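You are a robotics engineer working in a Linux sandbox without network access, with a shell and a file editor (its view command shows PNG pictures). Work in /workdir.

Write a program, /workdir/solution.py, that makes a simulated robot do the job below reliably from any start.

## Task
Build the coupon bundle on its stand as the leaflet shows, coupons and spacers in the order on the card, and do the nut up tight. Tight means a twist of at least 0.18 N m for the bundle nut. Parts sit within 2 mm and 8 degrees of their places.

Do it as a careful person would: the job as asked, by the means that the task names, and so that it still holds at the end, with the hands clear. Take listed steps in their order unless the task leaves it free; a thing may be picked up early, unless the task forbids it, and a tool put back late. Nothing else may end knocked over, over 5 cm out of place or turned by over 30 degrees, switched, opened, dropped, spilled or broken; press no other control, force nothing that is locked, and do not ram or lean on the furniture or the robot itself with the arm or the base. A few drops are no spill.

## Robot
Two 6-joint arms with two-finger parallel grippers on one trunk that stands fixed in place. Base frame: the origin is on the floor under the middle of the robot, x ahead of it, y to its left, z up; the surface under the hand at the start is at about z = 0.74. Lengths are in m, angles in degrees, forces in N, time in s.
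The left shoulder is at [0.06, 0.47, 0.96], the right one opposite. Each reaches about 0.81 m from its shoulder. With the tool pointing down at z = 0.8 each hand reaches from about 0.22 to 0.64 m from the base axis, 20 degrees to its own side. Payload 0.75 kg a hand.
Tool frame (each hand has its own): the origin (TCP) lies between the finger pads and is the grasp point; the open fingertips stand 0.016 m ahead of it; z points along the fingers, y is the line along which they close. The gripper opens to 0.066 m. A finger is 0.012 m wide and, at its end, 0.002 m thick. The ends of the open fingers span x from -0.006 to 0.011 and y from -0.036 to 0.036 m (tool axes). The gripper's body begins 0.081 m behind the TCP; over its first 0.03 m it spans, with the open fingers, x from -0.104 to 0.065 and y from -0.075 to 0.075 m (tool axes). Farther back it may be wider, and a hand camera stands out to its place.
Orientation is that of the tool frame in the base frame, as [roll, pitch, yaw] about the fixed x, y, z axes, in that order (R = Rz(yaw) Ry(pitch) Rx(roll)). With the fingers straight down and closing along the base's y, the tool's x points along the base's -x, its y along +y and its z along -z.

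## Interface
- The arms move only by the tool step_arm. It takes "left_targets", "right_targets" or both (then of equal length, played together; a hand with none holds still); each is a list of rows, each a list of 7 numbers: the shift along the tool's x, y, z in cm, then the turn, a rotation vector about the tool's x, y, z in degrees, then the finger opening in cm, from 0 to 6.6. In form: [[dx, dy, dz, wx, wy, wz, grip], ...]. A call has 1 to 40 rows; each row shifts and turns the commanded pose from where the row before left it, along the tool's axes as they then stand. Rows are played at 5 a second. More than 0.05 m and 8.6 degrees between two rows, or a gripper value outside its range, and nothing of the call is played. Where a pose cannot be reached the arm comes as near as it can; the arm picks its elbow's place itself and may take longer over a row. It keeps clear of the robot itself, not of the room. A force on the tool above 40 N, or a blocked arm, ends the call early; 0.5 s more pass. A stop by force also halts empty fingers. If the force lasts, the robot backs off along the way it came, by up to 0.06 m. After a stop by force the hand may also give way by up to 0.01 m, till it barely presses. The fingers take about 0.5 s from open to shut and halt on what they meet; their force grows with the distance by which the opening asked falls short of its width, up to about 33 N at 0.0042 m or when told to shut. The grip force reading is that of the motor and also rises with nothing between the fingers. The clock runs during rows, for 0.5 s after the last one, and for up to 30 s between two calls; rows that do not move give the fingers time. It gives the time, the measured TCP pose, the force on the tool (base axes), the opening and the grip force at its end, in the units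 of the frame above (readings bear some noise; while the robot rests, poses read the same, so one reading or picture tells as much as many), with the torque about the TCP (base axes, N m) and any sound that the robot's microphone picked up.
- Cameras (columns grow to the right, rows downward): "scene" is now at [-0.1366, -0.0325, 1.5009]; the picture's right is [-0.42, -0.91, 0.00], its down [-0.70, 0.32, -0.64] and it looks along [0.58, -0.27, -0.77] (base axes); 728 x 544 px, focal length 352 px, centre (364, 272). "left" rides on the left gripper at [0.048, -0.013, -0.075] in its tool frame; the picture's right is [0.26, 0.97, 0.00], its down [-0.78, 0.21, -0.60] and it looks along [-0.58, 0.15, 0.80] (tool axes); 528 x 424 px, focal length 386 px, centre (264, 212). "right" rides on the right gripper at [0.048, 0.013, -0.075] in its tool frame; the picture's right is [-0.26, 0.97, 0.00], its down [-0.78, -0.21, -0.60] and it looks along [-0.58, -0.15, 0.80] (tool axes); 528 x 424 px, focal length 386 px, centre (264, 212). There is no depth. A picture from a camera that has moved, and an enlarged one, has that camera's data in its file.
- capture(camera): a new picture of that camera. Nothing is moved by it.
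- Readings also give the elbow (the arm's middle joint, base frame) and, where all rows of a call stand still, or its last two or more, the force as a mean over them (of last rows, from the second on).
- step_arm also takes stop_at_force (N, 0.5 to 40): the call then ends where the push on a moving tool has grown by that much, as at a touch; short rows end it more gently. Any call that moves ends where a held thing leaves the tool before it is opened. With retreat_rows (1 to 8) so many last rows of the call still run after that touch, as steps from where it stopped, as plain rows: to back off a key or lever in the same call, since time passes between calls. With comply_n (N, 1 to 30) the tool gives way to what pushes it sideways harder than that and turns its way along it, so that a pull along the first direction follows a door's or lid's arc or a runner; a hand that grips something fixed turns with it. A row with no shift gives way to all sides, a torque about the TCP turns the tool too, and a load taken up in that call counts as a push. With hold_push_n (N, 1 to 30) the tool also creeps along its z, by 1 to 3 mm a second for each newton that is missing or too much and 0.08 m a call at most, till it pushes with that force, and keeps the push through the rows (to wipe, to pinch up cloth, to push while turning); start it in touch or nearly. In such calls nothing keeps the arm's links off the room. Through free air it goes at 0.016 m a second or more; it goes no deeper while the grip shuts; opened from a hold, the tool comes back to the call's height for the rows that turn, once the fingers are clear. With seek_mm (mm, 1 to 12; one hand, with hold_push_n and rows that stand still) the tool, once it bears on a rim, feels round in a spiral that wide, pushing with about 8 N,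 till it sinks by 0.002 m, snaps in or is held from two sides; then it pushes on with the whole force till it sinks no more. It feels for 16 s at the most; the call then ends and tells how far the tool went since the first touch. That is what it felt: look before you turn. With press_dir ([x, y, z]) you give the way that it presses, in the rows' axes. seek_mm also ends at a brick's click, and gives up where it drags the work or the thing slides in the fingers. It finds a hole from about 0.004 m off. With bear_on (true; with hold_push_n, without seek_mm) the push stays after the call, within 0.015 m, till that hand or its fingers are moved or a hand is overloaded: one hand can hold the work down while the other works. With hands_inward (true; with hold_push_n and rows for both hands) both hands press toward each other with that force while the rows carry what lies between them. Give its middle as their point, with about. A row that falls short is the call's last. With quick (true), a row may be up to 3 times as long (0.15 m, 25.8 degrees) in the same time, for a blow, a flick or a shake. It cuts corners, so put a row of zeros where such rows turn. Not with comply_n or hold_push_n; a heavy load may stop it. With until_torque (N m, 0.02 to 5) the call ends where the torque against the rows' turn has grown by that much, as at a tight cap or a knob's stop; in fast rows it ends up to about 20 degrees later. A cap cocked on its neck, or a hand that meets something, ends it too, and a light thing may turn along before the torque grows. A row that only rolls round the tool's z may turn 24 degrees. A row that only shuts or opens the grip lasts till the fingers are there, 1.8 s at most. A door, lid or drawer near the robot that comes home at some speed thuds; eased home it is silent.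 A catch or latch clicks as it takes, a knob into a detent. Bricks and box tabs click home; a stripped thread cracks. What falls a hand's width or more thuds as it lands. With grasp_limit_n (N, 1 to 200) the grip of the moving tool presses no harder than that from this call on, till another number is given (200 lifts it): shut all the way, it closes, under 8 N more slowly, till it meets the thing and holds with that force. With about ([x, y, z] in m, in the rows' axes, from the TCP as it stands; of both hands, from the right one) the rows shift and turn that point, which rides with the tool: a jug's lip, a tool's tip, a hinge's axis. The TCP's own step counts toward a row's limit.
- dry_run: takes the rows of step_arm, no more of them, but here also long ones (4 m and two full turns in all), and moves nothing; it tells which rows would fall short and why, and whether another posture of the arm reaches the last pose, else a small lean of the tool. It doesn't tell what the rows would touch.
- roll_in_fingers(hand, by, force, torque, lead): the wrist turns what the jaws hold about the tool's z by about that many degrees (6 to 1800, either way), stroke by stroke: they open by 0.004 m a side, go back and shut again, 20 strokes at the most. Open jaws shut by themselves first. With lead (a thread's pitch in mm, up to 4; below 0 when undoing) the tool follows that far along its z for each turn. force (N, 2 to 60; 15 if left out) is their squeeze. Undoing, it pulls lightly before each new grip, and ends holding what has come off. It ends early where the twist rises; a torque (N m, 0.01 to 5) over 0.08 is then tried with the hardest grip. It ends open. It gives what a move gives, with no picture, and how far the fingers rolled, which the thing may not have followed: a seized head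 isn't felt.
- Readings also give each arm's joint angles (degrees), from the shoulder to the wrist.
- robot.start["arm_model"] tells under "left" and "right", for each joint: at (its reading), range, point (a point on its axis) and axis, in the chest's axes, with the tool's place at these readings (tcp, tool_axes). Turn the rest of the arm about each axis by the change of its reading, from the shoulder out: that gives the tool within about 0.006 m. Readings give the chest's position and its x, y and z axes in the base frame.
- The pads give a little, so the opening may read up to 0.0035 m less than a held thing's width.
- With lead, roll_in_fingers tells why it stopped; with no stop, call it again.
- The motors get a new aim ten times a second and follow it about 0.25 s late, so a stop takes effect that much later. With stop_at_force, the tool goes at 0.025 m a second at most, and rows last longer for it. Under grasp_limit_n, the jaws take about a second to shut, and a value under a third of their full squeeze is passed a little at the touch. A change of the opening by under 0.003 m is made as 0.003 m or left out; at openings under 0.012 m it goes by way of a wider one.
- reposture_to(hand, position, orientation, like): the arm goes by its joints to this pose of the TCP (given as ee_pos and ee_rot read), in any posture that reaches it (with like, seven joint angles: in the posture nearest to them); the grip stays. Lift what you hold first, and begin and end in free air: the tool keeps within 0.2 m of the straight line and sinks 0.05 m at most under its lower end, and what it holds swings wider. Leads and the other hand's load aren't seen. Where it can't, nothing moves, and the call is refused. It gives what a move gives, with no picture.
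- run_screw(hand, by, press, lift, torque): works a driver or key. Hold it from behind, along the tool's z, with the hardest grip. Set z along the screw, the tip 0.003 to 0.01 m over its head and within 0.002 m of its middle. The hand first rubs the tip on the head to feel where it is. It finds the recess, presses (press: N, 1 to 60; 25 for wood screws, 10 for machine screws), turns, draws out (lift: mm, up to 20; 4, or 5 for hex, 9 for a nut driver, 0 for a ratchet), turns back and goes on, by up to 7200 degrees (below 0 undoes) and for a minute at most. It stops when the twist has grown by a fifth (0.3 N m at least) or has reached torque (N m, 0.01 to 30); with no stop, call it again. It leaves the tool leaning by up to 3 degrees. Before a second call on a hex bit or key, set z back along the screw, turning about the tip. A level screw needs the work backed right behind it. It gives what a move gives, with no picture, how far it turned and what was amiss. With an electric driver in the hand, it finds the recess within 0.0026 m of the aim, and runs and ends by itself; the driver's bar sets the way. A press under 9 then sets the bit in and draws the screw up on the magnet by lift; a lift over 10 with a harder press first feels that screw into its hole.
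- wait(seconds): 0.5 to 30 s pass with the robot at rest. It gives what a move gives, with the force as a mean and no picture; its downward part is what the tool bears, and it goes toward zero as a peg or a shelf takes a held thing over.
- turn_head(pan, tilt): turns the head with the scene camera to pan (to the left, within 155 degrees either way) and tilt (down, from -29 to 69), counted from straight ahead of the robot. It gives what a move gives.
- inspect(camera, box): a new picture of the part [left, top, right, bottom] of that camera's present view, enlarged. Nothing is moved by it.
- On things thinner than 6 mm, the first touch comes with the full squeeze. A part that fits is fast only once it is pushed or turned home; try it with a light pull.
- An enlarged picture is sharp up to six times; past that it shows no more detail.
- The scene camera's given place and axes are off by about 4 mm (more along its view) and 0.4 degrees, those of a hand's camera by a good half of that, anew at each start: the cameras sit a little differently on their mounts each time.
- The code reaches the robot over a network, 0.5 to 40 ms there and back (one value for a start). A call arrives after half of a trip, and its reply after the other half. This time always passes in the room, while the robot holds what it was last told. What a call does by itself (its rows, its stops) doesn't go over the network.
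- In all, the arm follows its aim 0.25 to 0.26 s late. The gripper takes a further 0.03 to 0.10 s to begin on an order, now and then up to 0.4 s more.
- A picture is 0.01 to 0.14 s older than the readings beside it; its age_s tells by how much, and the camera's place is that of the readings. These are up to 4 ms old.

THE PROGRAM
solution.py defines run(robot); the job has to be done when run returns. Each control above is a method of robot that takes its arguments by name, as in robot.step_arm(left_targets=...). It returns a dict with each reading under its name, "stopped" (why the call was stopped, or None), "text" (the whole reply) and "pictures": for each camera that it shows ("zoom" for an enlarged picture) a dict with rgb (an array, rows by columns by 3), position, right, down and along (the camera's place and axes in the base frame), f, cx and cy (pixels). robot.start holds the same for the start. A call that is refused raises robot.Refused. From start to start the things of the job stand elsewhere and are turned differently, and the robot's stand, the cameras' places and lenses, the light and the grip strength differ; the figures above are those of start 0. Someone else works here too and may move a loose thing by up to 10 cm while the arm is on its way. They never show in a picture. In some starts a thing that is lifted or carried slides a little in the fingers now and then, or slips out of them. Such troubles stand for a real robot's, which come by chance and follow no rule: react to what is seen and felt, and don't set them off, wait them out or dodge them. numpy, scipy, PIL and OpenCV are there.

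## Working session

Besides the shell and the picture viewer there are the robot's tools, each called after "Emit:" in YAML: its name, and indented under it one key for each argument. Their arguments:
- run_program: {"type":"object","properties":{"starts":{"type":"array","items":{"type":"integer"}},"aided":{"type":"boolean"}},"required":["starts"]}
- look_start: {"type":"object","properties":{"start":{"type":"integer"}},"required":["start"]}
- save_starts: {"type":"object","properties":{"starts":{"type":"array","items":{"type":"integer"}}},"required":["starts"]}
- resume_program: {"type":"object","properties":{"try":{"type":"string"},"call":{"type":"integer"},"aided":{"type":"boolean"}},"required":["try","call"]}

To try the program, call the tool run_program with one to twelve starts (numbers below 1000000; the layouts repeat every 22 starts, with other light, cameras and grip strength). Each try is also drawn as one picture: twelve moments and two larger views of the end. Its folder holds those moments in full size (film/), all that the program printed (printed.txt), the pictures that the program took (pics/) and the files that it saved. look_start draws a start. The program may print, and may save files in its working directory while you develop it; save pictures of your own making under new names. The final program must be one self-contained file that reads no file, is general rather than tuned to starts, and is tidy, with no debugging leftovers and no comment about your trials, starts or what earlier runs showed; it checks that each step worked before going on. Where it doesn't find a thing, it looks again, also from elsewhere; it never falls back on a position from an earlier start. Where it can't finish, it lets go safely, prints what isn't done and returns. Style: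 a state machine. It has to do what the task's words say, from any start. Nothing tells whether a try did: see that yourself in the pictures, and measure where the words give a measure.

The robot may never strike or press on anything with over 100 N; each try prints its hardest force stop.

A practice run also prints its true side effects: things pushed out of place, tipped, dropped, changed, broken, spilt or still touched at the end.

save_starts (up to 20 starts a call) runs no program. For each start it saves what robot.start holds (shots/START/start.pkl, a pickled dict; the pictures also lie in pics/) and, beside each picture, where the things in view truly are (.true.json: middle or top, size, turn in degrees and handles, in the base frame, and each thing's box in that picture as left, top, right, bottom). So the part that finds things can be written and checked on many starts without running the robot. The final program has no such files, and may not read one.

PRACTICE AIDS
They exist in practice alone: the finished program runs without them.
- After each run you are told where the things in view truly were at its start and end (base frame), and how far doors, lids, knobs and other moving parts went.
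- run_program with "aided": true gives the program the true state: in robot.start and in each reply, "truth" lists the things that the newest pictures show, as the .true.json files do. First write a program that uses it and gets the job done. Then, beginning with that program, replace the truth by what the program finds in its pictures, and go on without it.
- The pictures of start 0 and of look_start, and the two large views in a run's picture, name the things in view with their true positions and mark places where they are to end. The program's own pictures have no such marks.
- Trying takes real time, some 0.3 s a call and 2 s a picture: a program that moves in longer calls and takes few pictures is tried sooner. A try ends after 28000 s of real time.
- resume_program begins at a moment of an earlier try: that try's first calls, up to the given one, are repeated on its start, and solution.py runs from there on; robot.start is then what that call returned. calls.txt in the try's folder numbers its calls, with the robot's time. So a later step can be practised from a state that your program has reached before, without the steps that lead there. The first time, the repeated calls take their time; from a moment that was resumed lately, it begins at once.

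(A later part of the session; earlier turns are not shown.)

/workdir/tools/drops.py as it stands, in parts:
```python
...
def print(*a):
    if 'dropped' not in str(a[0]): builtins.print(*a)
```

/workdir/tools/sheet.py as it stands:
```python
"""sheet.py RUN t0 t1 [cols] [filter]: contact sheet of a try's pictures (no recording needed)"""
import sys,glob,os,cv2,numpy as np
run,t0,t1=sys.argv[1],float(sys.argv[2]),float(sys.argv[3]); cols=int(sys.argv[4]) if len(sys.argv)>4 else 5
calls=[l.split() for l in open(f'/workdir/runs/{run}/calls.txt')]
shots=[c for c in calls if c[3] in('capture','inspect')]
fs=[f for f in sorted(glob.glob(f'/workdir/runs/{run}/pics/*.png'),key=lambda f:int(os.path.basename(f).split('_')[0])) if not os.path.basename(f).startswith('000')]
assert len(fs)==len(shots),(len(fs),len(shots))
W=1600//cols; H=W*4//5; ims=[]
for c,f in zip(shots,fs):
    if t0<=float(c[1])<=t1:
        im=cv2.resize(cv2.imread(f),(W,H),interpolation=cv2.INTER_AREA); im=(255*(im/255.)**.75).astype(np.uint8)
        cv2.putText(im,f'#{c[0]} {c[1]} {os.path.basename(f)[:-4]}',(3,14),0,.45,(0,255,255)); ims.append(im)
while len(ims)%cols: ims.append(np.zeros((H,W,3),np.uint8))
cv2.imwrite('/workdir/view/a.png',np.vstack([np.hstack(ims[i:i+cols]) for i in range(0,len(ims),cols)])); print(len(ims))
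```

View /workdir/view/b.png

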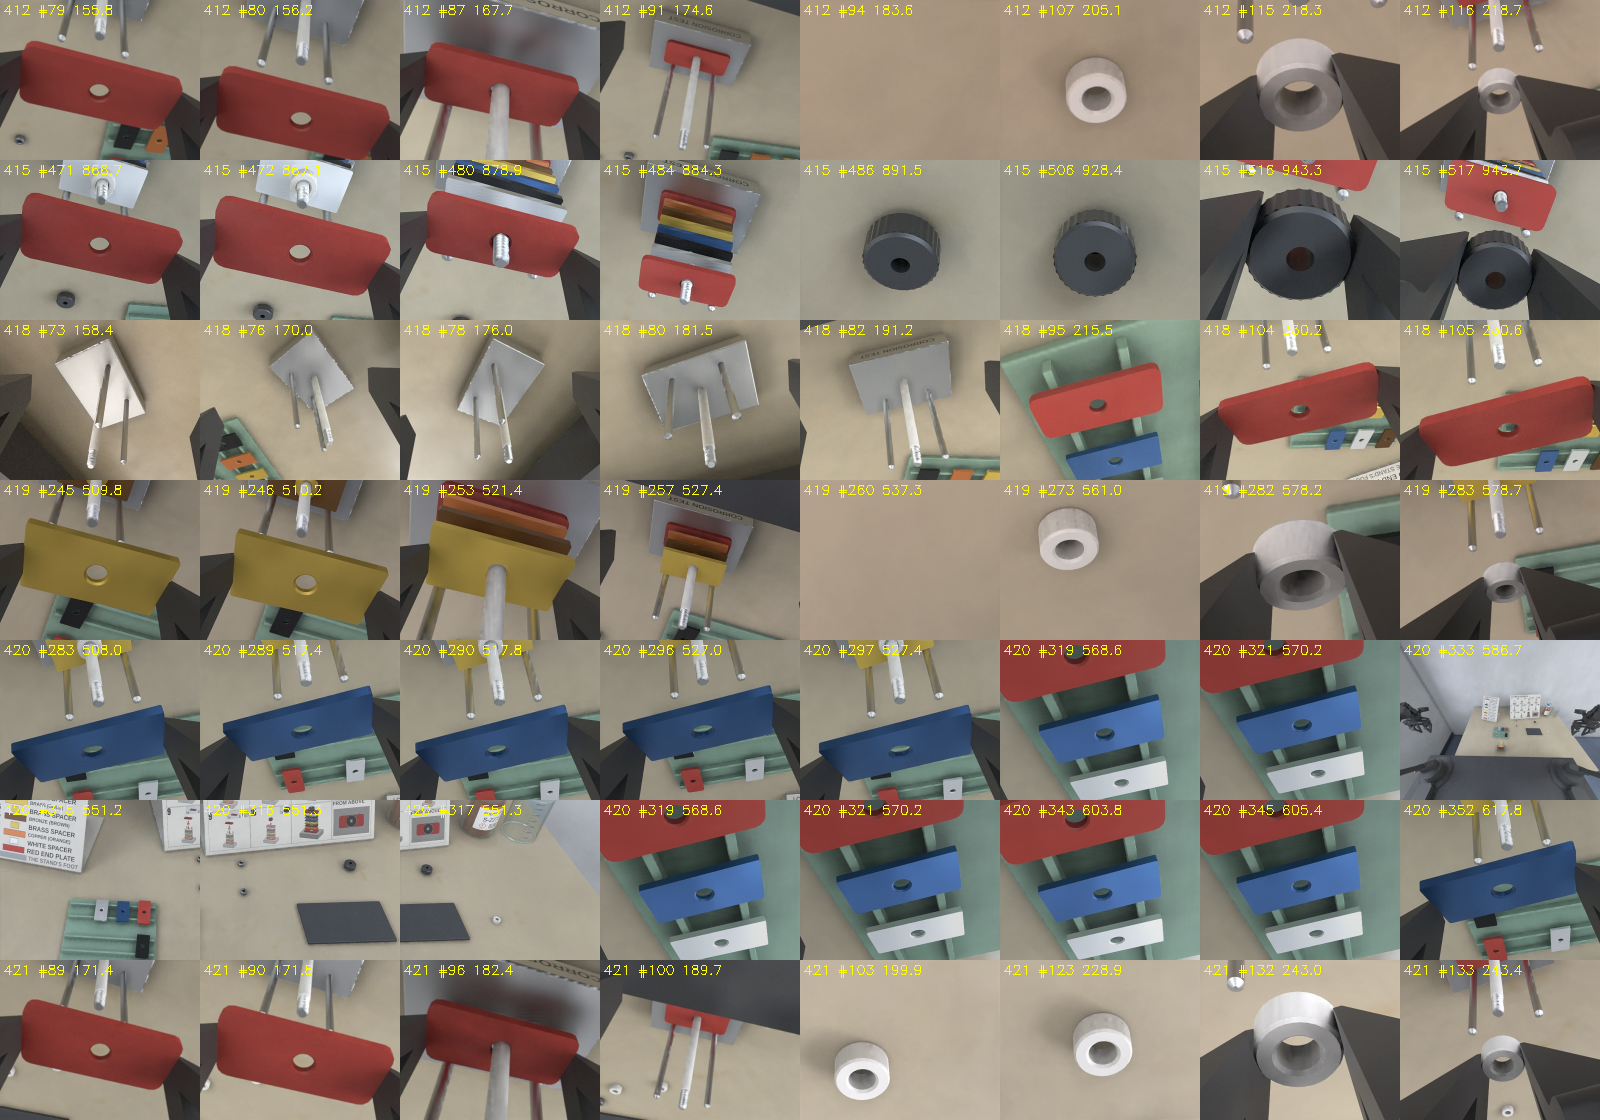

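```bash
cd /workdir; show(){ awk -v a=$2 -v b=$3 '$1>=a && $1<=b {printf "%s:%s%s ", $1, $2, ($4=="step_arm"?"":"("substr($4,1,4)")")} END {print ""}' runs/045_start$1/calls.txt | fold -w 220; }; echo 418; show 418 19 66; echo 415; show 415 485 516; echo 421; show 421 102 132; python3 - <<'E'
import subprocess,cv2,numpy as np
out=[]
for run,a,b in (('045_start418',25,110),('045_start415',907,908.2),('045_start421',214,215.3)):
    subprocess.run(['python3','tools/sheet.py',run,str(a),str(b),'8']); out.append(cv2.imread('view/a.png'))
cv2.imwrite('view/b.png',np.vstack(out))
E
```

```text
418
19:11.7(insp) 20:28.8 21:28.8(insp) 22:33.9 23:33.9(insp) 24:40.7 25:40.7(insp) 26:45.8 27:47.5 28:48.8 29:49.7 30:50.9 31:53.0 32:57.8 33:58.9 34:59.6(repo) 35:63.9 36:64.9(turn) 37:64.9(capt) 38:65.0(insp) 39:65.0(insp
) 40:65.0(insp) 41:65.1(insp) 42:65.1(insp) 43:65.1(insp) 44:65.2(insp) 45:65.2(insp) 46:98.0 47:98.1(insp) 48:103.5 49:103.5(insp) 50:108.5 51:108.5(insp) 52:115.6 53:117.3 54:118.6 55:119.6 56:120.5 57:121.6 58:123.9 5
9:126.3 60:128.6 61:130.9 62:132.3 63:133.4 64:135.1 65:136.2 66:138.2 
415
485:891.4 486:891.5(insp) 487:894.7 488:896.4 489:897.4 490:898.5 491:899.6 492:901.3 493:902.2 494:906.6 495:907.7(turn) 496:907.7(capt) 497:907.7(insp) 498:907.8(insp) 499:907.8(insp) 500:907.8(insp) 501:907.9(insp) 50
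2:907.9(insp) 503:907.9(insp) 504:908.0(insp) 505:928.4 506:928.4(insp) 507:931.6 508:932.5 509:933.8 510:934.8 511:935.7 512:937.2 513:938.6 514:939.6 515:943.3 516:943.3(insp) 
421
102:199.9 103:199.9(insp) 104:202.2 105:203.1 106:204.4 107:205.3 108:206.5 109:207.6 110:209.5 111:213.8 112:214.8(turn) 113:214.8(capt) 114:214.8(insp) 115:214.9(insp) 116:214.9(insp) 117:215.0(insp) 118:215.0(insp) 11
9:215.0(insp) 120:215.1(insp) 121:215.1(insp) 122:228.9 123:228.9(insp) 124:231.2 125:232.1 126:233.9 127:234.8 128:235.7 129:236.8 130:238.2 131:243.0 132:243.0(insp) 
16
16
16
```

View /workdir/view/b.png

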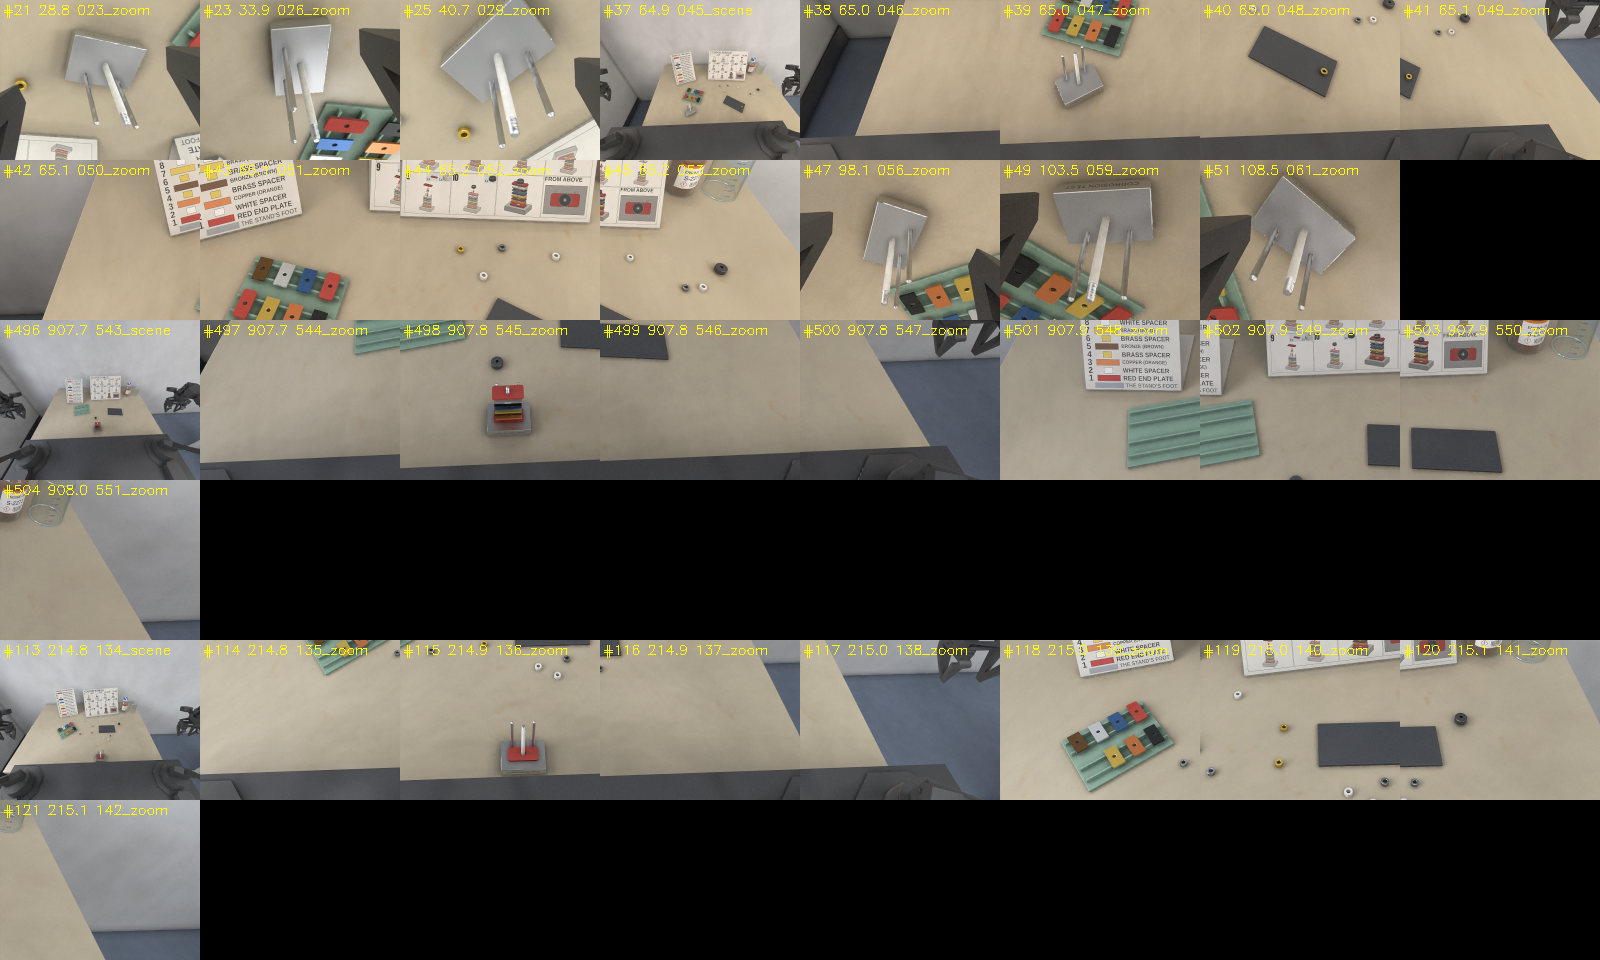

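```bash
cd /workdir; cmp solution.py final_045.py && cat > solution.py <<'E'
import numpy as np
def run(robot):
    side = 'right' if robot.start['right_gripper_width'] < 0.04 else 'left'
    def show(tag, r):
        things = robot.capture(camera=side).get('truth', [])
        turns = []
        for t in things:
            try:
                if any(k in t['name'] for k in ('nut', 'stand')):
                    turns.append((t['name'][-5:], {k: v for k, v in t.items() if 'turn' in k}))
            except Exception:
                turns = str(things)[:200]
        print(tag, 'z', r[side + '_ee_pos'][2], 'j6', r[side + '_joint angles'][-1], 'Mz', r[side + '_moment'][2], 'Fz', r[side + '_contact_force'][2],
              'w', r[side + '_gripper_width'], 'g', r[side + '_grasp_force'], turns)
    show('start', robot.start)
    roll = lambda d, grip=0: robot.step_arm(**{side + '_targets': [[0, 0, 0, 0, 0, d, grip]]})
    for i in range(6):
        show(f'as run {i}', roll(4))
    for i in range(3):
        show(f'more {i}', roll(4))
    robot.step_arm(**{side + '_targets': [[0, 0, 0, 0, 0, 0, 3.6], [0, 0, 0, 0, 0, 0, 3.6], [0, 0, -3, 0, 0, 0, 3.6], [0, 0, -2, 0, 0, 0, 3.6]]})
    for i in range(3):
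        show(f'free {i}', roll(4, 3.6))
E
```

```text
(no output)
```

Emit:
resume_program:
  try: "045_start411"
  call: 827
  aided: true

```text
start 411: the program ran to its end; ended at 1327 s after 26 calls; force stops 0; side effects: none; picture: runs/046_start411/film.png
truly, at the start (base frame, m): coupon stand middle [0.543, 0.05, 0.798], turned -43.0 degrees; end plate middle [0.412, 0.216, 0.756], turned -30.0 degrees; plastic spacer middle [0.356, 0.001, 0.744], turned -152.0 degrees; copper coupon middle [0.364, 0.294, 0.756], turned -29.0 degrees; brass spacer middle [0.57, -0.168, 0.75], turned -77.0 degrees; bronze coupon middle [0.476, 0.332, 0.756], turned -27.0 degrees; brass spacer middle [0.486, 0.146, 0.744], turned 123.0 degrees; brass coupon middle [0.385, 0.332, 0.756], turned -30.0 degrees; plastic spacer middle [0.524, 0.128, 0.744], turned 36.0 degrees; blued steel coupon middle [0.434, 0.255, 0.756], turned -28.0 degrees; steel spacer middle [0.625, -0.173, 0.744], turned 87.0 degrees; cast iron coupon middle [0.342, 0.255, 0.756], turned -31.0 degrees; steel spacer middle [0.546, -0.283, 0.744], turned 94.0 degrees; aluminium coupon middle [0.455, 0.293, 0.756], turned -29.0 degrees; plastic spacer middle [0.305, -0.155, 0.744], turned -174.0 degrees; end plate middle [0.406, 0.371, 0.756], turned -28.0 degrees
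truly, at the end (base frame, m): coupon stand middle [0.256, -0.001, 0.798], turned -102.0 degrees; end plate middle [0.256, -0.001, 0.76], turned 78.0 degrees; copper coupon middle [0.256, 0.0, 0.772], turned 78.0 degrees; bronze coupon middle [0.256, 0.0, 0.783], turned -102.0 degrees; brass spacer middle [0.256, 0.0, 0.777], turned 143.0 degrees; brass coupon middle [0.255, -0.001, 0.794], turned -102.0 degrees; plastic spacer middle [0.256, -0.001, 0.833], turned 54.0 degrees; blued steel coupon middle [0.256, -0.001, 0.805], turned 77.0 degrees; cast iron coupon middle [0.256, -0.001, 0.816], turned 77.0 degrees; aluminium coupon middle [0.256, -0.001, 0.827], turned -104.0 degrees; end plate middle [0.256, -0.001, 0.839], turned -104.0 degrees; bundle nut middle [0.256, -0.001, 0.848], turned -4.0 degrees; ribbed board middle [0.409, 0.294, 0.747], turned -119.0 degrees
start z 0.8599 j6 -56.1 Mz 0.06 Fz 8.1 w 0.0248 g 23.8 [('stand', {}), ('e nut', {})]
as run 0 z 0.8594 j6 -52.2 Mz 0.08 Fz 7.9 w 0.0246 g 23.4 [('stand', {}), ('e nut', {})]
as run 1 z 0.859 j6 -48.1 Mz 0.05 Fz 7.2 w 0.0242 g 24.3 [('stand', {}), ('e nut', {})]
as run 2 z 0.8586 j6 -44.0 Mz 0.02 Fz 8.1 w 0.0235 g 23.9 [('stand', {}), ('e nut', {})]
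as run 3 z 0.8584 j6 -40.7 Mz 0.26 Fz 8.4 w 0.0232 g 24.0 [('stand', {}), ('e nut', {})]
as run 4 z 0.8582 j6 -36.8 Mz 0.45 Fz 7.7 w 0.0235 g 24.3 [('stand', {}), ('e nut', {})]
as run 5 z 0.8581 j6 -32.8 Mz 0.39 Fz 8.1 w 0.0237 g 23.8 [('stand', {}), ('e nut', {})]
more 0 z 0.8582 j6 -28.9 Mz 0.36 Fz 8.7 w 0.0242 g 24.1 [('stand', {}), ('e nut', {})]
more 1 z 0.8579 j6 -24.8 Mz 0.35 Fz 8.6 w 0.0246 g 24.3 [('stand', {}), ('e nut', {})]
more 2 z 0.8577 j6 -20.6 Mz 0.34 Fz 10.6 w 0.0248 g 24.2 [('stand', {}), ('e nut', {})]
free 0 z 0.8861 j6 -16.4 Mz 0.05 Fz -1.1 w 0.0359 g 0.0 [('stand', {}), ('e nut', {})]
free 1 z 0.8867 j6 -12.3 Mz 0.01 Fz -1.2 w 0.0359 g 0.1 [('stand', {}), ('e nut', {})]
free 2 z 0.887 j6 -8.5 Mz 0.04 Fz -0.8 w 0.0359 g 0.0 [('stand', {}), ('e nut', {})]
```

```bash
cd /workdir; cp solution.py tools/probe_twist.py; cp final_045.py solution.py; cmp solution.py runs/045_start411/solution.py && echo "final file restored"
```

```text
final file restored
```

```bash
cd /workdir; for d in runs/045_*; do cmp solution.py $d/solution.py || echo "differs from $d"; done; python3 -c "import solution; print('imports, run is', callable(solution.run))"; grep -n "^import\|^from\|print(\|open(" solution.py; tail -4 solution.py; cat runs/045_*/printed.txt | wc -c
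```

```text
imports, run is True
14:import collections
15:import contextlib
16:import copy
17:import functools
18:import itertools
20:import cv2
21:import numpy as np
22:from numpy.linalg import inv, norm
23:from scipy.ndimage import minimum_filter1d
24:from scipy.optimize import least_squares
25:from scipy.spatial import ConvexHull
26:from scipy.spatial.transform import Rotation
1974:        print(f'Not done: {self.setbacks[-1]}. Still to be stacked: {missing or "nothing"}. The nut is not known to be tight.')


def run(robot):
    Job(robot).run()
0
```

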